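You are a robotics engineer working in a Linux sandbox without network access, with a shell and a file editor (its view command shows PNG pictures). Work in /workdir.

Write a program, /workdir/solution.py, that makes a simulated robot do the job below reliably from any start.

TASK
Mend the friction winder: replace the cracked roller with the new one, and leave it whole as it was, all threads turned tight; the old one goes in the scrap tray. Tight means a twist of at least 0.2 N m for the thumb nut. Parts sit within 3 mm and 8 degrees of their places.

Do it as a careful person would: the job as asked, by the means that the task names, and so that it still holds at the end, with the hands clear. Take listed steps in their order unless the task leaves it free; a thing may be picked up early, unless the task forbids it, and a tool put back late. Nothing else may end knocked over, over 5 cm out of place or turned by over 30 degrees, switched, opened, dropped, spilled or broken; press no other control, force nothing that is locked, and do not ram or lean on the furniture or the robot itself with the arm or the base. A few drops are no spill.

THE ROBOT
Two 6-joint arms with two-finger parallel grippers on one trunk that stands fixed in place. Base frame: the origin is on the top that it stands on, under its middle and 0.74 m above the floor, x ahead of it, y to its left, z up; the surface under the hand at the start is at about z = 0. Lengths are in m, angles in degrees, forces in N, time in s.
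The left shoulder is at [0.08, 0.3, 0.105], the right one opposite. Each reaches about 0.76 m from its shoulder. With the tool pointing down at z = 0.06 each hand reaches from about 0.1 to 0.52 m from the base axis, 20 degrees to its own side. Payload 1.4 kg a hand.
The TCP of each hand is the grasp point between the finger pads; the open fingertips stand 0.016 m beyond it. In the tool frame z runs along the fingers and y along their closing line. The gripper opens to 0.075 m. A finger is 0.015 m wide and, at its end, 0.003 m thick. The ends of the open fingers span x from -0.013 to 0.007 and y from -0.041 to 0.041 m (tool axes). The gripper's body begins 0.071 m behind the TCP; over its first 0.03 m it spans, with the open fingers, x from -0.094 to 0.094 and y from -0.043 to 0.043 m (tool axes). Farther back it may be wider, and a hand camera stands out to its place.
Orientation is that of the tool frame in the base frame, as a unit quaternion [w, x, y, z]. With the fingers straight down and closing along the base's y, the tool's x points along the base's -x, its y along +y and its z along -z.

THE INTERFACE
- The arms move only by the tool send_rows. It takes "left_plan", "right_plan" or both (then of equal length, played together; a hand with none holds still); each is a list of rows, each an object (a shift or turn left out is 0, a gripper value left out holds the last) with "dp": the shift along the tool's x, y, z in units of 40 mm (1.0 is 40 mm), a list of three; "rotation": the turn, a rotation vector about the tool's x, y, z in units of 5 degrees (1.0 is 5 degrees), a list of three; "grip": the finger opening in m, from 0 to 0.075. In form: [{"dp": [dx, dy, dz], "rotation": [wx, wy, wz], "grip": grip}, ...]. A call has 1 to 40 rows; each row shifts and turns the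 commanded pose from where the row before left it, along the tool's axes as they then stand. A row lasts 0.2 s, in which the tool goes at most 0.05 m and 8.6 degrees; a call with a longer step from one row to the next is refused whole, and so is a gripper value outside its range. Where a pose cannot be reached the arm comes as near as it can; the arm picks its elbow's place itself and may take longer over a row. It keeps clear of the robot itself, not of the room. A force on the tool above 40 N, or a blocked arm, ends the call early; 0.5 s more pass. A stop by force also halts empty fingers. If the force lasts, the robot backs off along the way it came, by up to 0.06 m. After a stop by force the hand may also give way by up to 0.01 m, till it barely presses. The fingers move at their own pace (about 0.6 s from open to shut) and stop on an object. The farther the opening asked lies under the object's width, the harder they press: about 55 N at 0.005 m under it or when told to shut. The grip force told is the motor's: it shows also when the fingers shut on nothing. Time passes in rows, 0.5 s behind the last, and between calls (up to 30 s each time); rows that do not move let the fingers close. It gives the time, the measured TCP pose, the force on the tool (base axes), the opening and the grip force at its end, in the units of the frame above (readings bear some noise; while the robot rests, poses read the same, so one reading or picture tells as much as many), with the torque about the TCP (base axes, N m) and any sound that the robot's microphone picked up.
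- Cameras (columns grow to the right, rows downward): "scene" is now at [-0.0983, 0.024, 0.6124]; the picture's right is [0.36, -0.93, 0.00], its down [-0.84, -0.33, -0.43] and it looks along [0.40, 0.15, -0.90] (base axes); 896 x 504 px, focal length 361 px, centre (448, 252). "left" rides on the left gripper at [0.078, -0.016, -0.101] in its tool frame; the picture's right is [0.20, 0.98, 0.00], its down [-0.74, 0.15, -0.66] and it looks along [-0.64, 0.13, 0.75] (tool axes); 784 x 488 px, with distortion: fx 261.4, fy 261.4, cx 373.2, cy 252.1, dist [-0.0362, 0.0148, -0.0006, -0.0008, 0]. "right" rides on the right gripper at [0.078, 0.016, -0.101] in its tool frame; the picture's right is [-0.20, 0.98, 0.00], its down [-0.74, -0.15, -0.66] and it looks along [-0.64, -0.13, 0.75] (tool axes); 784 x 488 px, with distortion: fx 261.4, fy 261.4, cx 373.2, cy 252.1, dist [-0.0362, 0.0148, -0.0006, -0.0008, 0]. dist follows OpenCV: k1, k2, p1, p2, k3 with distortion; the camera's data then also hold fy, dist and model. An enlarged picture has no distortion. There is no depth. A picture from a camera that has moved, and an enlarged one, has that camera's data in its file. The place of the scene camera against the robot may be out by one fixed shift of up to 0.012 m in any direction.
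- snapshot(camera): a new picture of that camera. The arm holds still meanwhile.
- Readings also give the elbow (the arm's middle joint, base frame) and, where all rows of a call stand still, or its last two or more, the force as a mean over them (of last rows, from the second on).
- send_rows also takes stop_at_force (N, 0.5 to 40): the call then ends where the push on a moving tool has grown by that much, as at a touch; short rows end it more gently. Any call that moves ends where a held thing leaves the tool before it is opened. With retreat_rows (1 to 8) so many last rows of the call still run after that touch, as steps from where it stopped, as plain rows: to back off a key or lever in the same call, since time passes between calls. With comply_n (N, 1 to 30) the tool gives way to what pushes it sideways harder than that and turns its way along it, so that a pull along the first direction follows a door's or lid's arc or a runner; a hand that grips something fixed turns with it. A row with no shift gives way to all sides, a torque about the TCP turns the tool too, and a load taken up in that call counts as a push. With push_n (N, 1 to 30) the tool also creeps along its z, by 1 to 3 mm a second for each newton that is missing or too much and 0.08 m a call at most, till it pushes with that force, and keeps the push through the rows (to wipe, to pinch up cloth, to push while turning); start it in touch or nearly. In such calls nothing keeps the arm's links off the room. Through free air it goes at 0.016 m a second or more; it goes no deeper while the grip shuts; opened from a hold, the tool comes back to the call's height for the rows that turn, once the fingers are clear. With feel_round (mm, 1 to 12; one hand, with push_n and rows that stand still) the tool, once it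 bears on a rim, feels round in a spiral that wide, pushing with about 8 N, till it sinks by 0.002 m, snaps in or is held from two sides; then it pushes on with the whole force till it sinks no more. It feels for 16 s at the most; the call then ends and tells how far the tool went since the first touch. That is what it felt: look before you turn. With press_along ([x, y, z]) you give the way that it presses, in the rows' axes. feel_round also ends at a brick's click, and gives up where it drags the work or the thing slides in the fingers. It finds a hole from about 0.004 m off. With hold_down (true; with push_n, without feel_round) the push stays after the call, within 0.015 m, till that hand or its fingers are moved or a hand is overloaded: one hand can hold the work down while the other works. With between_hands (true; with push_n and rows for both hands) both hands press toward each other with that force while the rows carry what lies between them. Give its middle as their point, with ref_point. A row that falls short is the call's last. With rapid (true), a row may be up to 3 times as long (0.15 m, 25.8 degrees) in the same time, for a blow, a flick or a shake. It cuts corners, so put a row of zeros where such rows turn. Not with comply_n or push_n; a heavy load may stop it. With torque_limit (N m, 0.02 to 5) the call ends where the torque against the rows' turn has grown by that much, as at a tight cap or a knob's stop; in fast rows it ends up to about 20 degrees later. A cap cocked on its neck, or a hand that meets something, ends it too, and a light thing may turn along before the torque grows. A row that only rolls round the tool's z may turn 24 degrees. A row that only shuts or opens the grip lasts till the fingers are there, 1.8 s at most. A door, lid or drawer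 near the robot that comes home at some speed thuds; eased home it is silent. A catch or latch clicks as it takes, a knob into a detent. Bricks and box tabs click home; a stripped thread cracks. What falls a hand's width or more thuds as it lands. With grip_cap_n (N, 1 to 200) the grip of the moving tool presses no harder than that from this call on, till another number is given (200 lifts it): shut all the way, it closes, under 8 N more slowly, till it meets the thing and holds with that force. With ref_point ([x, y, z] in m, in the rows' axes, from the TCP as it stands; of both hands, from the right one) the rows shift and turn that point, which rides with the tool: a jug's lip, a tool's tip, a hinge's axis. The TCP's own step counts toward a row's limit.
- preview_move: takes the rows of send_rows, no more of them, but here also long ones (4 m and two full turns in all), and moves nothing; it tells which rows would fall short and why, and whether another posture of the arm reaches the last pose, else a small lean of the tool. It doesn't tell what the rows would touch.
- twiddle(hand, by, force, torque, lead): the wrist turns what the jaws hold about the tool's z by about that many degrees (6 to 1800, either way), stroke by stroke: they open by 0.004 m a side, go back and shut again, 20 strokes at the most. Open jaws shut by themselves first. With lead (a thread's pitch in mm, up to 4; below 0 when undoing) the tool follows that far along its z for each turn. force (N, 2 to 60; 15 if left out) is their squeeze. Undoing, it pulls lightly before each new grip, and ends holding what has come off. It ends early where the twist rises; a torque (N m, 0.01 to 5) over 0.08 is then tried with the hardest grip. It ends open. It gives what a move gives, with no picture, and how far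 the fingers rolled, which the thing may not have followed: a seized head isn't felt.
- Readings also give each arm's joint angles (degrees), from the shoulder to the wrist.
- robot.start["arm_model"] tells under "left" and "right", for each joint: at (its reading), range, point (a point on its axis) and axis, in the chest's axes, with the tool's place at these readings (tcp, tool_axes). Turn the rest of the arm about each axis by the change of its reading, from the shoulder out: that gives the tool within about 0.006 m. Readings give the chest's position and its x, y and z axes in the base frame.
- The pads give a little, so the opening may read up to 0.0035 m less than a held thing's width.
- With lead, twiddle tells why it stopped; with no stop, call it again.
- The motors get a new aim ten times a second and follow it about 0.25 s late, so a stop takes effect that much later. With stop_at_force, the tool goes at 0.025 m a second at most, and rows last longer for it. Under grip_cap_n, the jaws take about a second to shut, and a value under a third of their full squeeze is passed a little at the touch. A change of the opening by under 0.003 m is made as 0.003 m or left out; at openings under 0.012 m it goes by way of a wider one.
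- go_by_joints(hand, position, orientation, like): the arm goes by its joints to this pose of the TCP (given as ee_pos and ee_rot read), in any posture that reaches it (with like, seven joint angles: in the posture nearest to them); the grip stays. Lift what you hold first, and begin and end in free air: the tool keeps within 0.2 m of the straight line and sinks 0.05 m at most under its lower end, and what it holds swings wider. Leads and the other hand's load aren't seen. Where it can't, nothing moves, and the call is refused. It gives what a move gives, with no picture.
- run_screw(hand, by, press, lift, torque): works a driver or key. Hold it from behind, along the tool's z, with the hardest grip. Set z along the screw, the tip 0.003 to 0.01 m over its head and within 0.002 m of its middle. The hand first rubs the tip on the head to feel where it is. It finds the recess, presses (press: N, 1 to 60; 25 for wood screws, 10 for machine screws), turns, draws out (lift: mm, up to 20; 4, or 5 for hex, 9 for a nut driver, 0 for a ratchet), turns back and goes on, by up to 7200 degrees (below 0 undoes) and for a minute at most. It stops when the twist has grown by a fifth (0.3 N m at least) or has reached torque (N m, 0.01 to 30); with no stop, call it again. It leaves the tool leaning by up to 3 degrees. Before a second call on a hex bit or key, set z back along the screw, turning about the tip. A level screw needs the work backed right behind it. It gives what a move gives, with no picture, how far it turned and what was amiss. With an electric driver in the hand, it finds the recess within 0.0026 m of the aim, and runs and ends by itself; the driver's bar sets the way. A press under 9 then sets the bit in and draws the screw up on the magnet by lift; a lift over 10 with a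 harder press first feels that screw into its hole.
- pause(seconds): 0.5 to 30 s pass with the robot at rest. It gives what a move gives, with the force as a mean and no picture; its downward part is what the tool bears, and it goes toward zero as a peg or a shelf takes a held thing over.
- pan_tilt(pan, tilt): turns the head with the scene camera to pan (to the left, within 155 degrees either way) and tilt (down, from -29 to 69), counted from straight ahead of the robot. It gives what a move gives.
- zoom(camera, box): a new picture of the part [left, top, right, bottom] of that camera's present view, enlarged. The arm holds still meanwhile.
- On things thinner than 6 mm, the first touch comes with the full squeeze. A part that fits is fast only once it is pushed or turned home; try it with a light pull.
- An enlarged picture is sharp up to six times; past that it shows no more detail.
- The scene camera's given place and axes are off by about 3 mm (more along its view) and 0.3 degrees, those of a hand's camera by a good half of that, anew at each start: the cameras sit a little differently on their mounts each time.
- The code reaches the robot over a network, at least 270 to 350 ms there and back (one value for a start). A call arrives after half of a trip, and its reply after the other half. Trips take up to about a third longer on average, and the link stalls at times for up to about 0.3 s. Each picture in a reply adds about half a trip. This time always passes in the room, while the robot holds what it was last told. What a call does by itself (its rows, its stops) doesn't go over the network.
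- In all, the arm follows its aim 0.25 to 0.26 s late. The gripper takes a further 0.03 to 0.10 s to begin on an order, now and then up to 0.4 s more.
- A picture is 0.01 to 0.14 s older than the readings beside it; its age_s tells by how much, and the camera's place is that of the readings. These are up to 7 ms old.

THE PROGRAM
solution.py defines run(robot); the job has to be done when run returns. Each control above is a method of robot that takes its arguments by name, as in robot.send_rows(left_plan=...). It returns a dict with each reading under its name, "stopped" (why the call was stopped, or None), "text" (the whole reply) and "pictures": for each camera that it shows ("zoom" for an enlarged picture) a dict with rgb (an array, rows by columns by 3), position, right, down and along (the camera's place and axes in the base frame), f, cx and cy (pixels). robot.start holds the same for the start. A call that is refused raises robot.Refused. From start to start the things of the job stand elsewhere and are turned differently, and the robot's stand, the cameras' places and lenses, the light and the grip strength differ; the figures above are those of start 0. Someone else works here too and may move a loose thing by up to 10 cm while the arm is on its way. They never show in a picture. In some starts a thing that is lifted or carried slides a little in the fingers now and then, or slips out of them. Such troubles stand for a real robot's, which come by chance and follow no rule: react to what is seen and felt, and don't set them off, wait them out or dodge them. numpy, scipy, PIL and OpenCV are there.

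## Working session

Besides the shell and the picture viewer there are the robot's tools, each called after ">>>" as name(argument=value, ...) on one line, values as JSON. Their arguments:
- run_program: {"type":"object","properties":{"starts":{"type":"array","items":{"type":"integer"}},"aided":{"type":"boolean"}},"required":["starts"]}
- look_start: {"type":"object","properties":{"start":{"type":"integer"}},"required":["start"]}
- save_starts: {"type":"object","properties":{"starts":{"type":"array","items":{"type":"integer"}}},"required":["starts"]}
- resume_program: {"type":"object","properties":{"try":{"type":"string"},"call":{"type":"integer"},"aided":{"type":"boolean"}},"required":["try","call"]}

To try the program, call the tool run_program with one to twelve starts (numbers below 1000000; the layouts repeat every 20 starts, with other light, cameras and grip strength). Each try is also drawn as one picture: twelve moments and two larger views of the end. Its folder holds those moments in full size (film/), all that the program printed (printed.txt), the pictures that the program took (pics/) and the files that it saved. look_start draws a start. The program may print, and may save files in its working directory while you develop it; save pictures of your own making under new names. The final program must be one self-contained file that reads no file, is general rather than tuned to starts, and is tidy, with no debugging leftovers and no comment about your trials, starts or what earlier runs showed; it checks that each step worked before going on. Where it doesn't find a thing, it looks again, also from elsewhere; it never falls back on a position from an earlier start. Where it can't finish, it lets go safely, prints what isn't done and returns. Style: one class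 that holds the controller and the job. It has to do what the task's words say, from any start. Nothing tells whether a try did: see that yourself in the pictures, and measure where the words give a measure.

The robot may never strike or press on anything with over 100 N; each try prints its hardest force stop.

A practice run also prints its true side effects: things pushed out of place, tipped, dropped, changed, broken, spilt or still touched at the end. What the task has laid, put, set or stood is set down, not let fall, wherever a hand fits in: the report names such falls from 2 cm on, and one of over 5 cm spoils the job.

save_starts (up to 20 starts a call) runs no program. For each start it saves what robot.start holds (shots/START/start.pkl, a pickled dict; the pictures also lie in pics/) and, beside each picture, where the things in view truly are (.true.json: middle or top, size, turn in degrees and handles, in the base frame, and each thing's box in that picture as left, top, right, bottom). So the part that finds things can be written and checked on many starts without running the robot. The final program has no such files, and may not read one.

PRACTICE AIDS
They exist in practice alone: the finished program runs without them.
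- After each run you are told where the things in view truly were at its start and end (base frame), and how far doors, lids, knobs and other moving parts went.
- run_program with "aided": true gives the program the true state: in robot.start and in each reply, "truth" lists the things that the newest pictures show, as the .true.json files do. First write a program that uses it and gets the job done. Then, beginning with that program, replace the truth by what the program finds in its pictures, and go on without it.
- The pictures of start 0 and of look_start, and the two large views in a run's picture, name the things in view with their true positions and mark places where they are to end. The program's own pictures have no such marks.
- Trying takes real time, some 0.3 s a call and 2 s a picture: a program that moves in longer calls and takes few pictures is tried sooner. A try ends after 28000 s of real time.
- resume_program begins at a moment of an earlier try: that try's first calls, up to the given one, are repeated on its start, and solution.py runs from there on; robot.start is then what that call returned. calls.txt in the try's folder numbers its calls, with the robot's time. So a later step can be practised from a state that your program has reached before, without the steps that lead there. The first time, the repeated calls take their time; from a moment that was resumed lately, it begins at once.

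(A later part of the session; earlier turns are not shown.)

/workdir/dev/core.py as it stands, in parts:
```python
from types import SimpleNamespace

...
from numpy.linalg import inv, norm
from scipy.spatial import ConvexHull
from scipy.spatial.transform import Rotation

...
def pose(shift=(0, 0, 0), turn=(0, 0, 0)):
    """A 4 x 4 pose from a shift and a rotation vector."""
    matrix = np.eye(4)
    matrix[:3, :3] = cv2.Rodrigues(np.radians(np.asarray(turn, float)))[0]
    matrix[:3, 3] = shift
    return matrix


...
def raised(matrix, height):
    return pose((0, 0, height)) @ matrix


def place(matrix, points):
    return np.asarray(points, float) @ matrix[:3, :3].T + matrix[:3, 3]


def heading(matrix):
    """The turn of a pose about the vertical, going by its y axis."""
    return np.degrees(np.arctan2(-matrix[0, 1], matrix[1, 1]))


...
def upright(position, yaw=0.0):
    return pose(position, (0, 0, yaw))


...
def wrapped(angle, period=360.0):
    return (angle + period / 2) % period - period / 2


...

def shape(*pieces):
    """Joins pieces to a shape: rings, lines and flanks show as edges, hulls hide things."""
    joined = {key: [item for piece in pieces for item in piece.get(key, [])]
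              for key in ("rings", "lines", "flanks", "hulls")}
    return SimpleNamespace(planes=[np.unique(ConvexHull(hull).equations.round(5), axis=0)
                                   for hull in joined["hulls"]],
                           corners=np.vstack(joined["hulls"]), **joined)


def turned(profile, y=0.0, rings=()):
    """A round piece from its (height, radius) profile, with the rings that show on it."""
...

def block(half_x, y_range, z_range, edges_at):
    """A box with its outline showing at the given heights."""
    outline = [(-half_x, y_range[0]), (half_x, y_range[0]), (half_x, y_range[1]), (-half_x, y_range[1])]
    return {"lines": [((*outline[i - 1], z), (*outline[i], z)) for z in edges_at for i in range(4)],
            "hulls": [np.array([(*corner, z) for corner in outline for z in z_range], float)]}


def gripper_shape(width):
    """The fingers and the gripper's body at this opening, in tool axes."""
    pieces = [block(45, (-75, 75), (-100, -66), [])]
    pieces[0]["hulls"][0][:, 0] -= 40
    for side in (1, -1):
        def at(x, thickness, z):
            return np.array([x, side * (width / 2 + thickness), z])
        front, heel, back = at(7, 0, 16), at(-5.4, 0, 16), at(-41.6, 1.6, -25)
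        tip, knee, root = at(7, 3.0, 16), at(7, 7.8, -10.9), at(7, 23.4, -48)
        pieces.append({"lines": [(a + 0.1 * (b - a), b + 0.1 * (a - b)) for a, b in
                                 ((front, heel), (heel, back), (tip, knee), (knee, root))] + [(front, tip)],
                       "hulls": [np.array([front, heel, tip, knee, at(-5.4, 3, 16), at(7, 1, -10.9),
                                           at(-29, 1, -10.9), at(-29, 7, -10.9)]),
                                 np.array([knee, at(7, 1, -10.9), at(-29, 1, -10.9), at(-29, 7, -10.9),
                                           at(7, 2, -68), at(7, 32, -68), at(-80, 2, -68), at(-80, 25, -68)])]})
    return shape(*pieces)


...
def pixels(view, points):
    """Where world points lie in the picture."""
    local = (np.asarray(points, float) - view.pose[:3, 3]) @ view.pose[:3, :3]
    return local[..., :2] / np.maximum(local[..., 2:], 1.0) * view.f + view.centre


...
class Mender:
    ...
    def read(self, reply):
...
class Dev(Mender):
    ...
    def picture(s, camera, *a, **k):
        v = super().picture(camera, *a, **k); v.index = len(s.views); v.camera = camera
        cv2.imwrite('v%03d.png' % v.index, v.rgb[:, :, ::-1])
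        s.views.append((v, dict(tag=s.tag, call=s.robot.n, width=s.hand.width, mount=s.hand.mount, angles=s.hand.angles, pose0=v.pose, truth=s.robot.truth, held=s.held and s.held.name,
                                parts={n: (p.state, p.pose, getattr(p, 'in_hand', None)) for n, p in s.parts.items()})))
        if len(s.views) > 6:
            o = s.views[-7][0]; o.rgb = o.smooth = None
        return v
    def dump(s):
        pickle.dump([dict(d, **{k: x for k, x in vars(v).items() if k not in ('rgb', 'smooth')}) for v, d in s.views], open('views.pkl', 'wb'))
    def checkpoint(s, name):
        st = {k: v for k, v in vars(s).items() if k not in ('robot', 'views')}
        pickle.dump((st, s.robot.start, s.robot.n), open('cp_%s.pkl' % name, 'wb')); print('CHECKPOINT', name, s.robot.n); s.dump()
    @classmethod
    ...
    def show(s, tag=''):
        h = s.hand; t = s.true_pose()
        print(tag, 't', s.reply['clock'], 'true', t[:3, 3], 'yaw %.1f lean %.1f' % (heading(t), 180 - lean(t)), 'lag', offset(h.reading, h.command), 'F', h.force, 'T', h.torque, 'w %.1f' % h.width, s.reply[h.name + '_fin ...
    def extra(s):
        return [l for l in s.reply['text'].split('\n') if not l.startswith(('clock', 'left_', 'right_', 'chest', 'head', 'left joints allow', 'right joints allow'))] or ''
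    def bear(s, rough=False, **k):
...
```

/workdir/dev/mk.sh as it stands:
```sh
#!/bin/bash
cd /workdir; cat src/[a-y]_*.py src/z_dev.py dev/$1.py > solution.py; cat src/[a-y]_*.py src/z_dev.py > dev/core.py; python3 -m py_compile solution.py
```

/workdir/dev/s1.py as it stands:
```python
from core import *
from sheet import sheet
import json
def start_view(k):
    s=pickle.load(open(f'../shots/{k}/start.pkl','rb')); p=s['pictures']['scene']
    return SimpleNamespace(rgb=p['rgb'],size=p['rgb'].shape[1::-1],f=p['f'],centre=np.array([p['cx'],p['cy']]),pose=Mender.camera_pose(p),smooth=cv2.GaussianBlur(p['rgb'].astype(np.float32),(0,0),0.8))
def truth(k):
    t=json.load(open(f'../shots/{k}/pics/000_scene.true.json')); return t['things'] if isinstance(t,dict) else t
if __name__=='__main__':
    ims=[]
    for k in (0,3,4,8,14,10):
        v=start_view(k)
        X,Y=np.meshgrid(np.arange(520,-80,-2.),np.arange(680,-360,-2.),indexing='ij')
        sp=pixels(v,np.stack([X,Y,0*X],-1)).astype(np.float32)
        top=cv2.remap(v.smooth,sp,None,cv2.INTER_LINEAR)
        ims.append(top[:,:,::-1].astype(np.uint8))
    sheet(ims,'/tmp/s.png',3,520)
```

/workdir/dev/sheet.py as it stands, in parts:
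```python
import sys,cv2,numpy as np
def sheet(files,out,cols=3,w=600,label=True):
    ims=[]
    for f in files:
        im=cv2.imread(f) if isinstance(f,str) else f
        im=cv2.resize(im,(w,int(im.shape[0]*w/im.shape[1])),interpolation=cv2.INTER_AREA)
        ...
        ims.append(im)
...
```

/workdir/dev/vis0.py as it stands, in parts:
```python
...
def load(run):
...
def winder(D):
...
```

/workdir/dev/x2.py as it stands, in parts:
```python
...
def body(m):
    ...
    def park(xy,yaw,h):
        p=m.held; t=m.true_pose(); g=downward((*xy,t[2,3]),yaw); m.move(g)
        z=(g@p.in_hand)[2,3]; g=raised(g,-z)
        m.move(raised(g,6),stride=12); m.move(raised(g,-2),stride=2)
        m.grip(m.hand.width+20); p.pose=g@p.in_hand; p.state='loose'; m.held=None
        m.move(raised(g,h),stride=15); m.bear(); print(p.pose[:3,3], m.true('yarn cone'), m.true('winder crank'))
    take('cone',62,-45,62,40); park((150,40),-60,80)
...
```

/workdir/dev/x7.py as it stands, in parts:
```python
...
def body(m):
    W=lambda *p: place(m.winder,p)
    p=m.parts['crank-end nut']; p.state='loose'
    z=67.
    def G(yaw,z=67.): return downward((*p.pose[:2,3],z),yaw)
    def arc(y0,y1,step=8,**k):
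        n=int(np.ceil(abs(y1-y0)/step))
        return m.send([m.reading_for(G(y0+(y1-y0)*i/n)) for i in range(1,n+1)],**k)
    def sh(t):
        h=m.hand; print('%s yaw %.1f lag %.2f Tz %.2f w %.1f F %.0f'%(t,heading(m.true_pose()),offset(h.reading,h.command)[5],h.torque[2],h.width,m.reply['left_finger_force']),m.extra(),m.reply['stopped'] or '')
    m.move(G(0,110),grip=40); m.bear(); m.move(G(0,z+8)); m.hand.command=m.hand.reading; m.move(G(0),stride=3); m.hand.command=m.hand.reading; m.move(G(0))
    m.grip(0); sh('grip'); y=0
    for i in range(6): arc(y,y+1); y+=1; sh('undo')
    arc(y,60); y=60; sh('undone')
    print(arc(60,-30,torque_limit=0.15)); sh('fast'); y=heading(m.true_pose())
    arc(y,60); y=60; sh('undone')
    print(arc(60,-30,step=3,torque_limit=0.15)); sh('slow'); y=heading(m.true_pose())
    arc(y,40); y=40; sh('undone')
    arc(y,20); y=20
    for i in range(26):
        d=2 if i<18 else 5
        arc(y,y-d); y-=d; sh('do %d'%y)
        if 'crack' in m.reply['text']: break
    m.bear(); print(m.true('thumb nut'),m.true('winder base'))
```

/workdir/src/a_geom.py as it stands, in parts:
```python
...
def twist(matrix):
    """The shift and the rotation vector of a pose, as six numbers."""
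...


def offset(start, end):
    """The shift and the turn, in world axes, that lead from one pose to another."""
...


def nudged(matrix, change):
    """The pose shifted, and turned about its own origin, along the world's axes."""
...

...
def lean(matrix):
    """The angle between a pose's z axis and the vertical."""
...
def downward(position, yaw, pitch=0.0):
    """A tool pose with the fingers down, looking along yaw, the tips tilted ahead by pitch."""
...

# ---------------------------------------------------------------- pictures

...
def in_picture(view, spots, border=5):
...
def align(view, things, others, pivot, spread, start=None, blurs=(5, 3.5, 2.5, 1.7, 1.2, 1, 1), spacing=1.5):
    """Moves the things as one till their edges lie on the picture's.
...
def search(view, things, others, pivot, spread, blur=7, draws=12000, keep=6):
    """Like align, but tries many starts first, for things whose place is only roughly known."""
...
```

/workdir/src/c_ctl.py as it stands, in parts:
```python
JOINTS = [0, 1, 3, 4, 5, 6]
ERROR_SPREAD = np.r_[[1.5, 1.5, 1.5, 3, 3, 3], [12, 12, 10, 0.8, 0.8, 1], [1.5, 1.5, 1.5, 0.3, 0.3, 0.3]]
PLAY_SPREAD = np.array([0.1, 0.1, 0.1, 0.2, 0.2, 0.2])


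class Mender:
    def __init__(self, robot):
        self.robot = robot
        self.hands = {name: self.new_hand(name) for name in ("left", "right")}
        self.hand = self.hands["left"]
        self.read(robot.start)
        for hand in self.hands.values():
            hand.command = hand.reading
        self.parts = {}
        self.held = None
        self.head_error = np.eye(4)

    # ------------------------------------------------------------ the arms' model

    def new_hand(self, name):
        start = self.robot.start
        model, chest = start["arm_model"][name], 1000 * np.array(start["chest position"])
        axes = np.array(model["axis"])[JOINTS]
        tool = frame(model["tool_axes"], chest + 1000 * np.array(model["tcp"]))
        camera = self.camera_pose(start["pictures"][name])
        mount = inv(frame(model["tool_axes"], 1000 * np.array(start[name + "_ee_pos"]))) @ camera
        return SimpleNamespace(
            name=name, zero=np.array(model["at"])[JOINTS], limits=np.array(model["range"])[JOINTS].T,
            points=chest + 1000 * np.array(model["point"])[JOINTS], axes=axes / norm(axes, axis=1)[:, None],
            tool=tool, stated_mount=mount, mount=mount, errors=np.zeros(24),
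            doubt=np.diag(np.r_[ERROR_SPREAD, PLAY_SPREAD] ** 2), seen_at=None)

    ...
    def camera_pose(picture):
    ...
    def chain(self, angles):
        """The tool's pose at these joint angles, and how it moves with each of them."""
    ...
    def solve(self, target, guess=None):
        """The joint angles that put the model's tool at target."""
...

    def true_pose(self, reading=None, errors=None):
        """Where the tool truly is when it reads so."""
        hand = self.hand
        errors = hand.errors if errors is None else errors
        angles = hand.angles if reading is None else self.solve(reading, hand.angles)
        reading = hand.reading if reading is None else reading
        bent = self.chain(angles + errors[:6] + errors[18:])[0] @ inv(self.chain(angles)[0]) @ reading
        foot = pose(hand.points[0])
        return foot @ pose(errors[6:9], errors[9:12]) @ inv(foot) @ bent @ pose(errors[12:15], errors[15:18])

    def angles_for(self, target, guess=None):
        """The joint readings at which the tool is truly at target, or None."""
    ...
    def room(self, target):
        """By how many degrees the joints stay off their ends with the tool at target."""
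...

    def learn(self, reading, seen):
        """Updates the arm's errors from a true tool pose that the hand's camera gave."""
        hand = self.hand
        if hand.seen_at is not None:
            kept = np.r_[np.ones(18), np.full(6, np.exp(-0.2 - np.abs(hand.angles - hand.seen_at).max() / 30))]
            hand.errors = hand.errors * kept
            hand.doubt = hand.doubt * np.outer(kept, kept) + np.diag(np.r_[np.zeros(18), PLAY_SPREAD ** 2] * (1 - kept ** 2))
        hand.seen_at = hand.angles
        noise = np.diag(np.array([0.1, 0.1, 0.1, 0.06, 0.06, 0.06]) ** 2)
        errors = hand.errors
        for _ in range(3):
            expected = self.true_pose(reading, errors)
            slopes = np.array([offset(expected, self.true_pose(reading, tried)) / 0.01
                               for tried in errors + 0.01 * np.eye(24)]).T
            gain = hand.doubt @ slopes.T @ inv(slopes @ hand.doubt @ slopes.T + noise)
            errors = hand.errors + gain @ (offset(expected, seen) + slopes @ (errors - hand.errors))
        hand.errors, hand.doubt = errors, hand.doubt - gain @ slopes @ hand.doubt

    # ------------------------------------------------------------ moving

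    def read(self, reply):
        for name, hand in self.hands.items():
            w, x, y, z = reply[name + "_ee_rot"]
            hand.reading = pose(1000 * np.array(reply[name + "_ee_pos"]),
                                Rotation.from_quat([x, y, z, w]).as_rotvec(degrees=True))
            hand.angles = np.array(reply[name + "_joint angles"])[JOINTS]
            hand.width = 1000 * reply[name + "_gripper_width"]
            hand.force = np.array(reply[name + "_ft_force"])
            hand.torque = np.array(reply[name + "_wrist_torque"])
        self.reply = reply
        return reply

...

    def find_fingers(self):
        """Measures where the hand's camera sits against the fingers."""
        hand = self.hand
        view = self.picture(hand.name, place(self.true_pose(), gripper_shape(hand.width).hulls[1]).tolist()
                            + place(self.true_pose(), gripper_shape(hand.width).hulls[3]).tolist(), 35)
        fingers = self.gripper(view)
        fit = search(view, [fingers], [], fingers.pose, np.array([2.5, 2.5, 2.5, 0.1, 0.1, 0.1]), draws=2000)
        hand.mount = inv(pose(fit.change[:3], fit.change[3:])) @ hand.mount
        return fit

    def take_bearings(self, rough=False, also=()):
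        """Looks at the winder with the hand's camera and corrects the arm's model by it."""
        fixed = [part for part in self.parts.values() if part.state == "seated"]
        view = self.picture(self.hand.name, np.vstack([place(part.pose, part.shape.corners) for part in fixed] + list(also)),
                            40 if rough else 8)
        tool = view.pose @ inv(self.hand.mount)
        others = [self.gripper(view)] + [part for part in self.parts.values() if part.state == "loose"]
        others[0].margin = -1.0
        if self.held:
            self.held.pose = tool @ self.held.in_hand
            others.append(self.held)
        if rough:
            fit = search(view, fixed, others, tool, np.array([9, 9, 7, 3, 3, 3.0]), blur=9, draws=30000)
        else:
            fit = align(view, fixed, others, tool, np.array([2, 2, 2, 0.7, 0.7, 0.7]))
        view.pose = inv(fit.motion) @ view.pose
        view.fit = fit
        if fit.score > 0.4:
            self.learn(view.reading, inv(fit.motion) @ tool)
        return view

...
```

View /tmp/s.png

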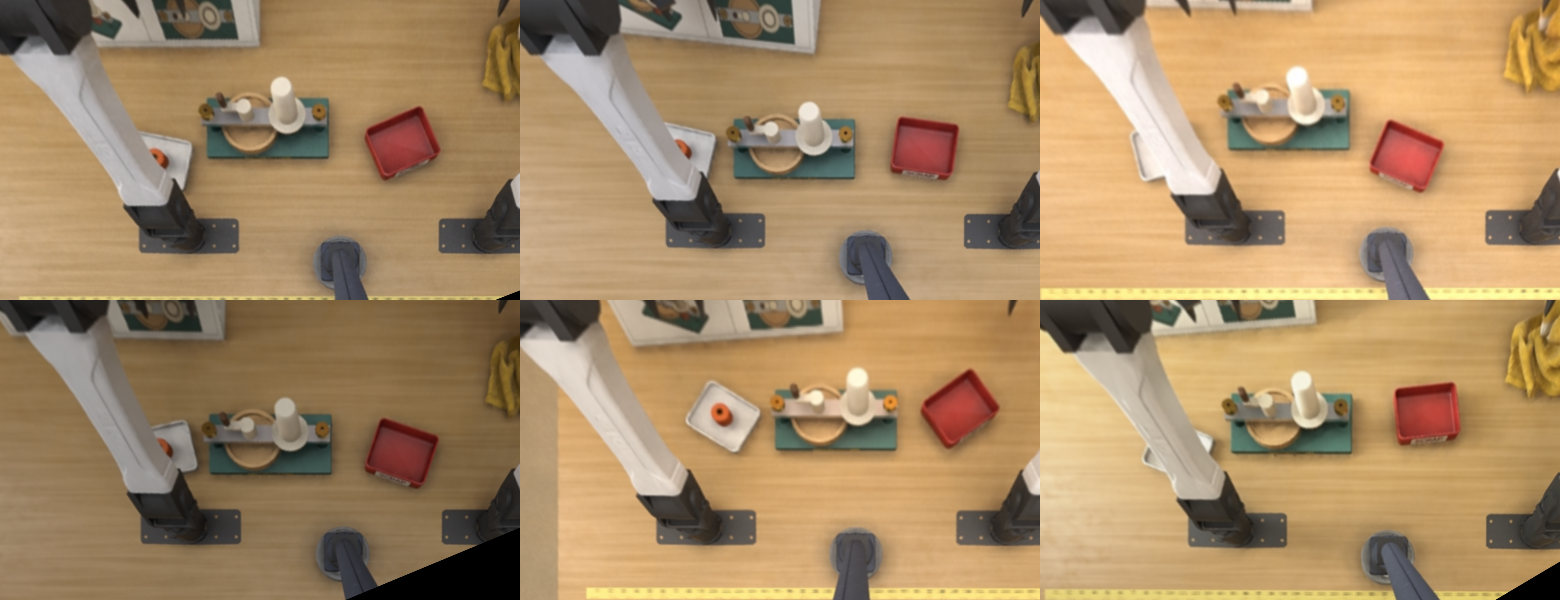

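```bash
cd /workdir; python3 - <<'EOF'
s=open('src/a_geom.py').read()
s=s.replace("from scipy.spatial import ConvexHull\n","from scipy.spatial import ConvexHull, cKDTree\n")
s=s.replace('''def shape(*pieces):
    """Joins pieces to a shape: rings, lines and flanks show as edges, hulls hide things."""
    joined = {key: [item for piece in pieces for item in piece.get(key, [])]
              for key in ("rings", "lines", "flanks", "hulls")}
    return SimpleNamespace(planes=[np.unique(ConvexHull(hull).equations.round(5), axis=0)
                                   for hull in joined["hulls"]],
                           corners=np.vstack(joined["hulls"]), **joined)
''','''def skin(hull):
    """Points spread over the faces of a convex hull."""
    random = np.random.default_rng(0)
    faces = hull[ConvexHull(hull).simplices]
    areas = norm(np.cross(faces[:, 1] - faces[:, 0], faces[:, 2] - faces[:, 0]), axis=1) / 2
    faces = faces[random.choice(len(faces), 30 + min(int(areas.sum() / 15), 500), p=areas / areas.sum())]
    return np.vstack([hull, np.einsum("nk,nkd->nd", random.dirichlet([0.5] * 3, len(faces)), faces)])


def shape(*pieces):
    """Joins pieces to a shape: rings, lines and flanks show as edges, hulls hide things."""
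    joined = {key: [item for piece in pieces for item in piece.get(key, [])]
              for key in ("rings", "lines", "flanks", "hulls")}
    return SimpleNamespace(planes=[np.unique(ConvexHull(hull).equations.round(5), axis=0)
                                   for hull in joined["hulls"]],
                           cloud=np.vstack([skin(hull) for hull in joined["hulls"]]),
                           corners=np.vstack(joined["hulls"]), **joined)
''')
s=s.replace('''def block(half_x, y_range, z_range, edges_at):
    """A box with its outline showing at the given heights."""
    outline = [(-half_x, y_range[0]), (half_x, y_range[0]), (half_x, y_range[1]), (-half_x, y_range[1])]
''','''def block(x_range, y_range, z_range, edges_at=()):
    """A box with its outline showing at the given heights."""
    outline = [(x_range[i], y_range[j]) for i, j in ((0, 0), (1, 0), (1, 1), (0, 1))]
''')
s=s.replace('''def gripper_shape(width):
    """The fingers and the gripper's body at this opening, in tool axes."""
    pieces = [block(45, (-75, 75), (-100, -66), [])]
    pieces[0]["hulls"][0][:, 0] -= 40
''','''@cache
def gripper_shape(width):
    """The fingers, the gripper's body and its camera at this opening, in tool axes."""
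    pieces = [block((-90, 5), (-60, 60), (-100, -66)), block((82, 100), (-40, 40), (-125, -104))]
''')
s=s.replace("from types import","from functools import cache\nfrom types import")
s+='''

def from_above(view, height=0.0):
    """The picture's colours on the TABLE grid, for things at this height; black where it doesn't show."""
    spots = pixels(view, TABLE + (0, 0, height)).astype(np.float32)
    return cv2.remap(view.smooth, spots, None, cv2.INTER_LINEAR)


def patches(mask, gap, least):
    """The poses of the larger patches of a mask on the TABLE grid, with y along their longer side."""
    closed = cv2.morphologyEx(cv2.morphologyEx(mask.astype(np.uint8), cv2.MORPH_OPEN, np.ones((2, 2))),
                              cv2.MORPH_CLOSE, np.ones((gap // CELL, gap // CELL)))
    count, labels, stats, _ = cv2.connectedComponentsWithStats(closed)
    found = []
    for label in sorted(range(1, count), key=lambda label: -stats[label, cv2.CC_STAT_AREA]):
        if stats[label, cv2.CC_STAT_AREA] * CELL ** 2 >= least:
            centre, sides, angle = cv2.minAreaRect(TABLE[labels == label][:, :2].astype(np.float32))
            found.append(SimpleNamespace(pose=upright((*centre, 0), angle + 90 * (sides[0] > sides[1])),
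                                         sides=sorted(sides)))
    return found


def cells(points):
    """The indices on the TABLE grid of the cells that these points lie over."""
    index = np.rint((np.asarray(points)[..., :2] - TABLE[0, 0, :2]) / CELL).astype(int)
    return tuple(np.moveaxis(np.clip(index, 0, np.array(TABLE.shape[:2]) - 1), -1, 0))
'''
open('src/a_geom.py','w').write(s)
EOF
cat > src/b_parts.py <<'EOF'


# ---------------------------------------------------------------- the things

CELL = 2
TABLE = np.stack(np.meshgrid(np.arange(0, 560, CELL), np.arange(-500, 640, CELL), 0.0, indexing="ij"), -1)[:, :, 0]

STUD_Y, SHAFT_Y, PIN_Y = 102.0, 30.0, -43.5
STUD_TOP, SHAFT_TOP, PIN_TOP = 58.0, 66.0, 64.0
BASE = shape(block((-57.6, 57.6), (-119.4, 119.4), (0, 12.4), [12.4]),
             *[turned([(12, 9), (40, 9), (40, 3), (STUD_TOP, 3)], y) for y in (STUD_Y, -STUD_Y)],
             turned([(12, 4), (PIN_TOP, 4)], PIN_Y))
WHEEL = shape(turned([(0, 55), (17, 55), (17, 7), (52, 7)], rings=[(17, 55), (17, 47.8)]))
BAR = shape(block((-15, 15), (-116, 116), (0, 8), [0, 8]))
NUT = shape(turned([(0, 9), (5, 9), (5, 12.8), (15, 12.8), (16, 12)], rings=[(16, 12), (16, 2.9)]))
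CONE = shape(turned([(0, 34), (3.8, 34), (3.8, 20), (71, 18), (74, 15)], rings=[(3.8, 34), (74, 15)]))
CRANK = shape(turned([(0, 13), (25.3, 13)], rings=[(25.3, 12.9)]), block((-7, 7), (12, 41), (18, 25)),
              turned([(25, 6.5), (50, 6.5), (53, 4.1)], 34.3, rings=[(53, 4.1)]))
ROLLER = shape(turned([(0, 18), (20.5, 18), (22, 16.5)], rings=[(22, 16.5), (22, 7), (22, 4.5), (0, 18)]))
TRAY = shape(*[block(x, y, (0, 28)) for x, y in (((-50, -47), (-60, 60)), ((47, 50), (-60, 60)),
                                                 ((-50, 50), (-60, -57)), ((-50, 50), (57, 60)))])
TRAY_FLOOR = 4.0


def resting(form, turn):
    """The pose of a shape that lies on the table, turned so."""
    return raised(pose(turn=turn), -place(pose(turn=turn), form.corners)[:, 2].min())


def kind(form, seat, peg=0.0, contact=(0, 0, 0), width=0.0, spins=range(0, 360, 15), tilt=0, lies=(0, 0, 0)):
    """What is known of a part.

    seat is its place on the winder and peg the height that its foot has to clear to come off.
    The fingertips take it at contact, where it is width wide, looking along one of the spins and
    best with this tilt. Set down on the table it comes to lie turned by lies.
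    """
    return dict(shape=form, seat=pose(seat), rise=peg - seat[2], contact=contact, width=width, spins=spins,
                tilt=tilt, rest=resting(form, lies))


KINDS = {"base": kind(BASE, (0, 0, 0)),
         "wheel": kind(WHEEL, (0, SHAFT_Y, 14)),
         "cone": kind(CONE, (0, PIN_Y, 49), PIN_TOP, (0, 0, 45), 37),
         "crank": kind(CRANK, (0, SHAFT_Y, 50), SHAFT_TOP, (0, 0, 14), 25, [-90], -15, (-34, 0, 0)),
         "crank-end nut": kind(NUT, (0, STUD_Y, 48), STUD_TOP, (0, 0, 8.5), 24.5),
         "cone-end nut": kind(NUT, (0, -STUD_Y, 48), STUD_TOP, (0, 0, 8.5), 24.5),
         "bar": kind(BAR, (0, 0, 40), SHAFT_TOP, (0, -4, 6.5), 29.5, [-90, 90]),
         "cracked roller": kind(ROLLER, (0, PIN_Y, 14), PIN_TOP, (0, 0, 14), 35),
         "new roller": kind(ROLLER, (0, PIN_Y, 14), PIN_TOP, (0, 0, 14), 35)}
EOF
cat > dev/s2.py <<'EOF'
from s1 import *
ims=[]
for k in range(20):
    v=start_view(k); top=from_above(v); r,g,b=np.moveaxis(top,-1,0)+1
    T={o['name']:o for o in truth(k)}
    W=patches(from_above(v,12)[...,1]>1.2*from_above(v,12)[...,0]+2,50,4000)
    t=from_above(v,16)+1
    S=patches((t[...,0]>1.9*t[...,1])&(t[...,2]>0.65*t[...,1]),10,3000)
    print(k,[(p.pose[:2,3].round()-1000*np.array(T['winder base']['centre'][:2]),round(heading(p.pose)),np.round(p.sides)) for p in W][:2],'|',[(p.pose[:2,3].round()-1000*np.array(T['scrap tray']['centre'][:2]),round(wrapped(heading(p.pose)-T['scrap tray']['yaw']-90,180)),np.round(p.sides)) for p in S])
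    tint=np.log(np.stack([r/g,b/g,g],-1))
    near=(TABLE[...,0]>100)&(TABLE[...,0]<380)&(np.abs(TABLE[...,1]-100)<300)
    d=tint-np.median(tint[near],0)
    bare=(np.abs(d[...,0])<0.09)&(np.abs(d[...,1])<0.15)&(np.abs(d[...,2])<0.5)
    im=top.copy(); im[~bare]=im[~bare]*0.3+(0,0,150)
    ims.append(im[::-1,::-1,::-1].astype(np.uint8))
sheet(ims,'/tmp/s.png',4,400)
EOF
cat src/[ab]_*.py src/c_ctl.py src/z_dev.py > dev/core.py; cd dev; python3 s2.py
```

```text
0 [(array([-11.,   5.]), 180, array([110., 234.]))] | [(array([-8.,  5.]), 1, array([105., 127.]))]
1 [(array([4., 8.]), 180, array([112., 236.]))] | [(array([8., 6.]), 0, array([106., 122.]))]
2 [(array([  5., -69.]), 90, array([ 90., 106.]))] | [(array([11., -3.]), 0, array([104., 119.]))]
3 [(array([-1., -8.]), 180, array([110., 232.]))] | [(array([ 0., -7.]), 0, array([109., 121.]))]
4 [(array([  6., -66.]), 180, array([108., 112.]))] | [(array([10., -8.]), 0, array([107., 121.]))]
5 [(array([6., 7.]), 180, array([108., 230.]))] | [(array([10.,  8.]), 0, array([102., 126.]))]
6 [(array([-4., -5.]), 0, array([108., 230.]))] | [(array([ 1., -2.]), 1, array([103., 124.]))]
7 [(array([-11., -60.]), 180, array([110., 112.]))] | [(array([-9., -1.]), 0, array([109., 121.]))]
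8 [(array([8., 0.]), 0, array([112., 232.]))] | [(array([12., -3.]), 1, array([106., 121.]))]
9 [(array([-10.,  -1.]), 0, array([108., 230.]))] | [(array([-4.,  0.]), -1, array([104., 120.]))]
10 [(array([ -1., -13.]), 180, array([110., 230.]))] | [(array([  4., -11.]), 0, array([102., 124.]))]
11 [(array([ -4., -47.]), 180, array([108., 114.]))] | [(array([2., 9.]), 0, array([105., 122.]))]
12 [(array([-8., 13.]), 180, array([112., 234.])), (array([209., 188.]), 176, array([ 83., 158.]))] | [(array([-6., 13.]), 0, array([110., 121.]))]
13 [(array([3., 3.]), 180, array([110., 230.]))] | [(array([7., 3.]), -1, array([108., 120.]))]
14 [] | [(array([10.,  8.]), 0, array([103., 126.]))]
15 [(array([ -8., -53.]), 180, array([108., 114.]))] | [(array([-6.,  7.]), -1, array([100., 126.]))]
16 [(array([-5., -6.]), 180, array([110., 232.]))] | [(array([-2., -6.]), -1, array([104., 127.]))]
17 [(array([-1.,  4.]), 180, array([106., 228.]))] | [(array([4., 6.]), 0, array([102., 123.]))]
18 [(array([1., 7.]), 180, array([110., 230.]))] | [(array([4., 7.]), 1, array([106., 122.]))]
19 [(array([ -7., -68.]), 90, array([ 84., 106.]))] | [(array([-4.,  5.]), 0, array([108., 124.]))]
```

View /tmp/s.png

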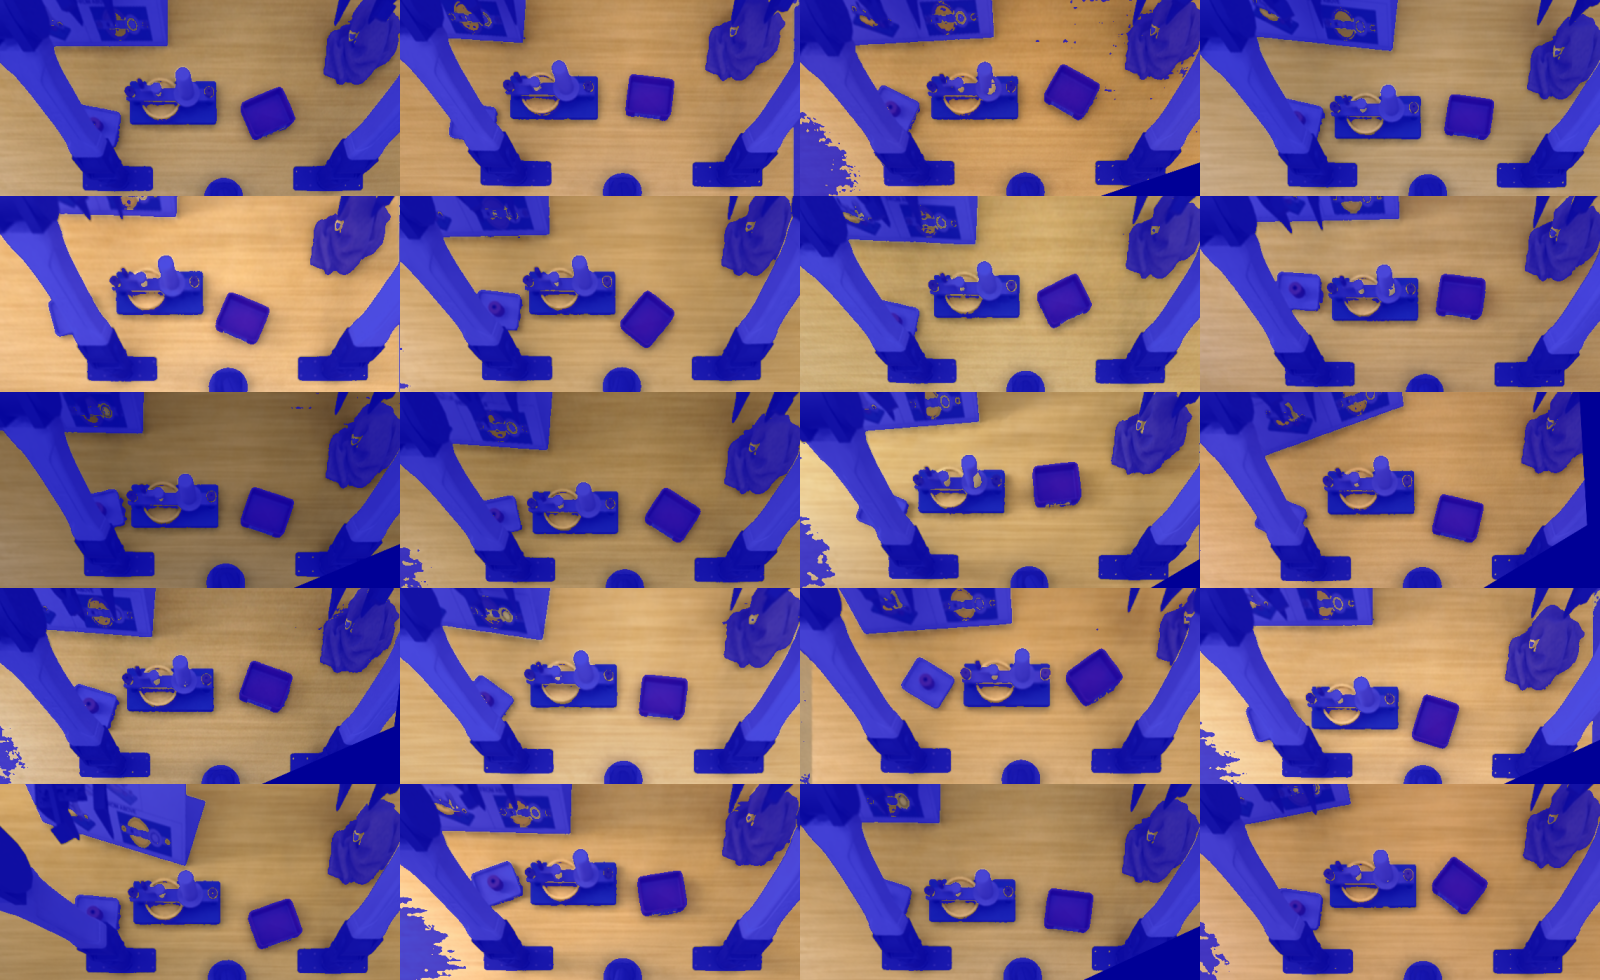

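```bash
cd /workdir/dev; cat > s3.py <<'EOF'
from s1 import *
for k in range(20):
    v=start_view(k); s=pickle.load(open(f'../shots/{k}/start.pkl','rb'))
    T={o['name']:o for o in truth(k)}
    def tints(h):
        r,g,b=np.moveaxis(from_above(v,h),-1,0)+4
        tint=np.log(np.stack([r/g,b/g,g],-1))
        near=(TABLE[...,0]>100)&(TABLE[...,0]<380)&(np.abs(TABLE[...,1]-100)<300)
        return tint-np.median(tint[near],0),np.median(tint[near],0)
    d,med=tints(12)
    w=1000*np.array(T['winder base']['centre']); c=1000*np.array(T['scrap tray']['centre'])
    print(k,'table',med,'teal',d[cells(w+(-40,-60,0))],'red',d[cells(c)],'L',np.round(s['left_ee_pos'],2),np.round(s['left_ee_rot'],1),'R',np.round(s['right_ee_pos'],2))
EOF
python3 s3.py
```

```text
0 table [ 0.2  -0.34  4.95] teal [-0.48  0.29 -0.54] red [ 0.6   0.31 -0.61] L [0.4  0.3  0.12] [-0.  0.  1. -0.] R [ 0.4  -0.3   0.13]
1 table [ 0.24 -0.38  5.  ] teal [-0.49  0.28 -0.26] red [ 0.65  0.28 -0.59] L [0.4  0.3  0.11] [-0.  0.  1. -0.] R [ 0.4  -0.3   0.12]
2 table [ 0.27 -0.47  5.01] teal [-0.47  0.26 -0.29] red [ 0.79  0.25 -0.82] L [0.39 0.3  0.11] [-0.  0.  1. -0.] R [ 0.4  -0.3   0.12]
3 table [ 0.19 -0.3   4.97] teal [-0.48  0.28 -0.37] red [ 0.69  0.29 -0.67] L [0.39 0.3  0.11] [-0.  0.  1. -0.] R [ 0.4  -0.3   0.12]
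4 table [ 0.23 -0.36  5.21] teal [-0.48  0.28 -0.35] red [ 0.63  0.28 -0.64] L [0.4  0.3  0.11] [-0.  0.  1. -0.] R [ 0.4  -0.3   0.12]
5 table [ 0.22 -0.4   5.04] teal [-0.49  0.27 -0.27] red [ 0.77  0.26 -0.76] L [0.39 0.3  0.11] [-0.  0.  1. -0.] R [ 0.4  -0.3   0.12]
6 table [ 0.18 -0.39  5.09] teal [-0.45  0.26 -0.41] red [ 0.58  0.29 -0.51] L [0.4  0.3  0.11] [-0.  0.  1. -0.] R [ 0.4  -0.3   0.12]
7 table [ 0.21 -0.32  5.03] teal [-0.49  0.27 -0.62] red [ 0.67  0.29 -0.75] L [0.4 0.3 0.1] [-0.  0.  1. -0.] R [ 0.4  -0.3   0.12]
8 table [ 0.21 -0.36  4.69] teal [-0.49  0.3  -0.23] red [ 0.71  0.29 -0.73] L [0.4 0.3 0.1] [-0.  0.  1. -0.] R [ 0.4  -0.3   0.12]
9 table [ 0.22 -0.43  4.87] teal [-0.46  0.3  -0.52] red [ 0.64  0.32 -0.65] L [0.4  0.3  0.11] [-0.  0.  1. -0.] R [ 0.39 -0.3   0.12]
10 table [ 0.2  -0.41  5.1 ] teal [-0.52  0.25 -0.49] red [ 0.76  0.24 -0.88] L [0.4  0.3  0.11] [-0.  0.  1. -0.] R [ 0.4  -0.3   0.12]
11 table [ 0.26 -0.4   4.99] teal [-0.48  0.27 -0.33] red [ 0.59  0.28 -0.56] L [0.4  0.3  0.11] [-0.  0.  1. -0.] R [ 0.4  -0.3   0.13]
12 table [ 0.2  -0.34  5.03] teal [-0.45  0.3  -0.43] red [ 0.66  0.28 -0.73] L [0.39 0.3  0.11] [-0.  0.  1. -0.] R [ 0.4  -0.3   0.12]
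13 table [ 0.2  -0.34  5.13] teal [-0.48  0.26 -0.22] red [ 0.64  0.27 -0.59] L [0.4  0.3  0.11] [-0.  0.  1. -0.] R [ 0.4  -0.3   0.12]
14 table [ 0.24 -0.4   5.07] teal [-0.44  0.27 -0.28] red [ 0.72  0.27 -0.79] L [0.4  0.3  0.11] [-0.  0.  1. -0.] R [ 0.4  -0.3   0.12]
15 table [ 0.23 -0.36  5.16] teal [-0.46  0.28 -0.44] red [ 0.69  0.28 -0.75] L [0.4  0.3  0.11] [-0.  0.  1. -0.] R [ 0.4  -0.3   0.12]
16 table [ 0.22 -0.41  4.98] teal [-0.49  0.29 -0.5 ] red [ 0.57  0.31 -0.59] L [0.3  0.3  0.15] [-0.  0.  1. -0.] R [ 0.4  -0.3   0.12]
17 table [ 0.25 -0.39  5.12] teal [-0.5   0.28 -0.35] red [ 0.6  0.3 -0.7] L [0.4  0.3  0.12] [-0.  0.  1. -0.] R [ 0.39 -0.3   0.12]
18 table [ 0.22 -0.37  4.96] teal [-0.47  0.29 -0.24] red [ 0.58  0.32 -0.59] L [0.4 0.3 0.1] [-0.  0.  1. -0.] R [ 0.4  -0.3   0.12]
19 table [ 0.26 -0.4   5.  ] teal [-0.46  0.26 -0.48] red [ 0.69  0.26 -0.7 ] L [0.4  0.3  0.11] [-0.  0.  1. -0.] R [ 0.4  -0.3   0.12]
```

```bash
cd /workdir; python3 - <<'EOF'
s=open('src/a_geom.py').read()
i=s.index('def from_above')
s=s[:i]+'''def tints(view, height=0.0):
    """The picture on the TABLE grid at this height, as log red and blue to green, and log green.

    They are counted from the table's own values, which takes out the light and the camera's cast.
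    """
    spots = pixels(view, TABLE + (0, 0, height))
    red, green, blue = np.moveaxis(cv2.remap(view.smooth, spots.astype(np.float32), None, cv2.INTER_LINEAR), -1, 0) + 4
    values = np.log(np.stack([red / green, blue / green, green]))
    wood = in_picture(view, spots) & (values[0] > 0.08) & (values[0] < 0.45) & (values[1] < -0.18) & (values[2] > 4)
    return np.where(in_picture(view, spots), values - np.median(values[:, wood], axis=1)[:, None, None], np.nan)


'''+s[s.index('def patches'):]
open('src/a_geom.py','w').write(s)

s=open('src/c_ctl.py').read()
head=s[:s.index('    # ------------------------------------------------------------ moving')]
head=head.replace('''        self.hands = {name: self.new_hand(name) for name in ("left", "right")}
        self.hand = self.hands["left"]
        self.read(robot.start)
        for hand in self.hands.values():
            hand.command = hand.reading
        self.parts = {}
        self.held = None
        self.head_error = np.eye(4)
''','''        self.hands = {name: self.new_hand(name) for name in ("left", "right")}
        self.hand = self.hands["left"]
        self.read(robot.start)
        for hand in self.hands.values():
            hand.command = hand.reading
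        self.parts = {}
        self.held = None
        self.winder = np.eye(4)
        self.head = self.head_error = np.eye(4)
        self.walls = np.zeros((0, 3))
        self.bare = None
''')
head=head.replace('''        hand = self.hand
        errors = hand.errors if errors is None else errors
        angles = hand.angles if reading is None else self.solve(reading, hand.angles)
        reading = hand.reading if reading is None else reading
        bent = self.chain(angles + errors[:6] + errors[18:])[0] @ inv(self.chain(angles)[0]) @ reading
        foot = pose(hand.points[0])
        return foot @ pose(errors[6:9], errors[9:12]) @ inv(foot) @ bent @ pose(errors[12:15], errors[15:18])
''','''        angles = self.solve(self.hand.reading if reading is None else reading, self.hand.angles)
        return self.pose_at(angles, self.hand.errors)

    def pose_at(self, angles, errors):
        return (self.winder @ pose(errors[6:9], errors[9:12]) @ inv(self.winder)
                @ self.chain(angles + errors[:6] + errors[18:])[0] @ pose(errors[12:15], errors[15:18]))
''').replace("def true_pose(self, reading=None, errors=None)","def true_pose(self, reading=None)")
head=head.replace('''        hand = self.hand
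        errors, foot = hand.errors, pose(hand.points[0])
        angles = self.solve(foot @ inv(pose(errors[6:9], errors[9:12])) @ inv(foot) @ target
''','''        errors = self.hand.errors
        angles = self.solve(self.winder @ inv(pose(errors[6:9], errors[9:12])) @ inv(self.winder) @ target
''')
i=head.index('    def learn')
head=head[:i]+'''    def learn(self, reading, seen):
        """Updates the arm's errors (a Kalman step) from a true tool pose that the hand's camera gave."""
        hand = self.hand
        angles = self.solve(reading, hand.angles)
        kept = np.r_[np.ones(18), np.full(6, np.exp(-0.2 - np.abs(angles - hand.seen_at).max() / 30))]
        prior = errors = hand.errors * kept
        doubt = hand.doubt * np.outer(kept, kept) + np.diag(ERROR_SPREAD ** 2 * (1 - kept ** 2) + CREEP ** 2)
        for _ in range(3):
            expected = self.pose_at(angles, errors)
            slopes = np.array([offset(expected, self.pose_at(angles, tried)) / 0.01
                               for tried in errors + 0.01 * np.eye(24)]).T
            gain = doubt @ slopes.T @ inv(slopes @ doubt @ slopes.T + np.diag(SIGHT_SPREAD ** 2))
            errors = prior + gain @ (offset(expected, seen) + slopes @ (errors - prior))
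        hand.errors, hand.doubt, hand.seen_at = errors, doubt - gain @ slopes @ doubt, angles

'''
head=head.replace('''ERROR_SPREAD = np.r_[[1.5, 1.5, 1.5, 3, 3, 3], [12, 12, 10, 0.8, 0.8, 1], [1.5, 1.5, 1.5, 0.3, 0.3, 0.3]]
PLAY_SPREAD = np.array([0.1, 0.1, 0.1, 0.2, 0.2, 0.2])
''','''# An arm's errors: its joints' zeros, its stand against the winder, its tool, and its joints' passing play.
ERROR_SPREAD = np.r_[[1.5, 1.5, 1.5, 3, 3, 3], [12, 12, 10, 0.8, 0.8, 1],
                     [1.5, 1.5, 1.5, 0.3, 0.3, 0.3], [0.1, 0.1, 0.1, 0.2, 0.2, 0.2]]
CREEP = np.r_[np.zeros(6), [0.15, 0.15, 0, 0, 0, 0.05], np.zeros(12)]
SIGHT_SPREAD = np.array([0.1, 0.1, 0.1, 0.06, 0.06, 0.06])
''').replace("doubt=np.diag(np.r_[ERROR_SPREAD, PLAY_SPREAD] ** 2), seen_at=None)","doubt=np.diag(ERROR_SPREAD ** 2), seen_at=np.zeros(6))")
open('src/c_ctl.py','w').write("\n\n"+head.lstrip("\n"))
EOF
cat > src/d_move.py <<'EOF'
    # ------------------------------------------------------------ moving

    def read(self, reply):
        for name, hand in self.hands.items():
            w, x, y, z = reply[name + "_ee_rot"]
            hand.reading = pose(1000 * np.array(reply[name + "_ee_pos"]),
                                Rotation.from_quat([x, y, z, w]).as_rotvec(degrees=True))
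            hand.angles = np.array(reply[name + "_joint angles"])[JOINTS]
            hand.width = 1000 * reply[name + "_gripper_width"]
            hand.twist = reply[name + "_wrist_torque"][2]
        self.reply = reply
        return reply

    def send(self, commands, grip=None, **options):
        """Leads the commanded pose through these poses, one row each. Returns why it stopped early."""
        hand = self.hand
        for first in range(0, len(commands), 40):
            rows = []
            for command in commands[first:first + 40]:
                step = twist(inv(hand.command) @ command)
                rows.append({"dp": (step[:3] / 40).tolist(), "rotation": (step[3:] / 5).tolist()})
                hand.command = command
            if grip is not None and first == 0:
                rows[0]["grip"] = float(np.clip(grip, 0, 75)) / 1000
            reply = self.read(self.robot.send_rows(**{hand.name + "_plan": rows}, **options))
            stopped = reply["stopped"] or ("out of reach" if "out of reach" in reply["text"] else None)
            if stopped:
                hand.command = hand.reading
            if self.held and hand.width < 0.6 * self.held.width:
                raise LookupError(f"the {self.held.name} has left the fingers")
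            if stopped:
                return stopped
        return None

    def lines(self, targets, stride):
        """The commands that take the tool along straight lines through these true poses."""
        commands = [self.hand.command]
        for target in targets:
            angles = self.angles_for(target)
            if angles is None:
                raise RuntimeError("a pose is out of the arm's reach")
            start = commands[-1]
            change = offset(start, self.chain(angles)[0])
            count = int(np.ceil(max(norm(change[:3]) / stride, norm(change[3:]) / 8.2, 1e-6)))
            commands += [nudged(start, change * i / count) for i in range(1, count + 1)]
        return commands[1:]

    def strain(self, *targets, stride=4.0, **options):
        """Commands the tool through these poses, against whatever holds it back."""
        return self.send(self.lines(targets, stride), **options)

    def move(self, *targets, stride=25.0, **options):
        """Moves through free air. The soft joints end off the command, so the next move counts from the reading."""
        stopped = self.strain(*targets, stride=stride, **options)
        if stopped or norm(self.lag()[:3]) > 9:
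            raise RuntimeError(f"the {self.hand.name} hand was held up: {stopped or 'it met something'}")
        self.hand.command = self.hand.reading

    def settle(self, target, within):
        """Repeats a short move till the soft joints have got the tool there."""
        for _ in range(5):
            error = offset(self.true_pose(), target)
            if norm(error[:3] * (1, 1, 0.6)) < within and norm(error[3:]) < within:
                return
            self.move(target, stride=4.0)

    def lag(self):
        """How far the command lies beyond the tool: the joints press with about 0.8 N for each mm of it."""
        return offset(self.hand.reading, self.hand.command)

    def grip(self, width):
        self.send([self.hand.command] * 2, width)

    # ------------------------------------------------------------ planning

    def obstacles(self, *skipped):
        """The surfaces of all that the hand must keep off, ready for distance queries."""
        return cKDTree(np.vstack([self.walls, STAND] + [
            place(part.pose, part.shape.cloud) for part in self.parts.values()
            if part.state != "lost" and not any(part is other for other in (self.held, *skipped))]))

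    @staticmethod
    def gap(obstacles, points):
        return min(30.0, obstacles.query(points, distance_upper_bound=30)[0].min())

    def ease(self, tool, width, obstacles, rise):
        """How well the hand fits in at this pose and can go up from it; from 1 on it has all the room it needs."""
        points = place(tool, gripper_shape(round(width)).cloud)
        merit = min(self.gap(obstacles, points) / 10, 1 + (points[:, 2].min() - 0.5) / 3)
        for height in (0, rise):
            merit = min(merit, self.room(raised(tool, height)) / 5) if merit > 0.2 else merit
        return merit

    def lifted(self, tool, height):
        """The tool's pose at this height, leant outward as far as the arm needs to get there."""
        reach = tool[:2, 3] - self.hand.points[0, :2]
        for angle in range(0, 60, 5):
            tried = nudged(tool, np.r_[0, 0, height - tool[2, 3], np.array([reach[1], -reach[0], 0]) * angle / norm(reach)])
            if self.room(tried) > 2:
                return tried
        raise RuntimeError(f"a place is out of the {self.hand.name} arm's reach")

    def travel(self, target, grip=None):
        """Goes up, across and down to target, no higher than it takes to clear everything."""
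        hand, start, obstacles = self.hand, self.true_pose(), self.obstacles()
        points = np.vstack([gripper_shape(round(width)).cloud[::2] for width in (hand.width, grip or hand.width)]
                           + ([place(self.held.in_hand, self.held.shape.cloud)] if self.held else []))
        best = None
        for height in max(start[2, 3], target[2, 3]) + np.arange(0, 170, 8):
            ends = [self.angles_for(self.lifted(end, height)) for end in (start, target)]
            count = 1 + int(max(np.abs(ends[1] - ends[0]).max() / 6, norm(offset(start, target)[:2]) / 12))
            path = [self.pose_at(angles, hand.errors) for angles in np.linspace(*ends, count + 1)]
            clear = min(min(self.gap(obstacles, place(tool, points)), place(tool, points)[:, 2].min()) for tool in path)
            if best is None or clear > best[0] + 1:
                best = clear, path
            if clear >= 11:
                break
        if best[0] < 4:
            raise RuntimeError("there is no clear way for the hand")
        self.move(*best[1][:-1:2], best[1][-1], target, stride=30.0, grip=grip)

    def withdraw(self):
        """Takes the hand up and out to its own side, clear of the work and of the scene camera's view."""
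        side = np.sign(self.hand.points[0, 1])
        self.move(self.lifted(self.true_pose(), self.true_pose()[2, 3] + 45))
        self.travel(downward((*(self.hand.points[0, :2] + (60, 230 * side)), 170), 75 * side))

EOF
cat > src/e_see.py <<'EOF'
    # ------------------------------------------------------------ seeing

    def picture(self, camera, points=None, margin=10, least=200):
        """A picture without distortion, enlarged to show these world points."""
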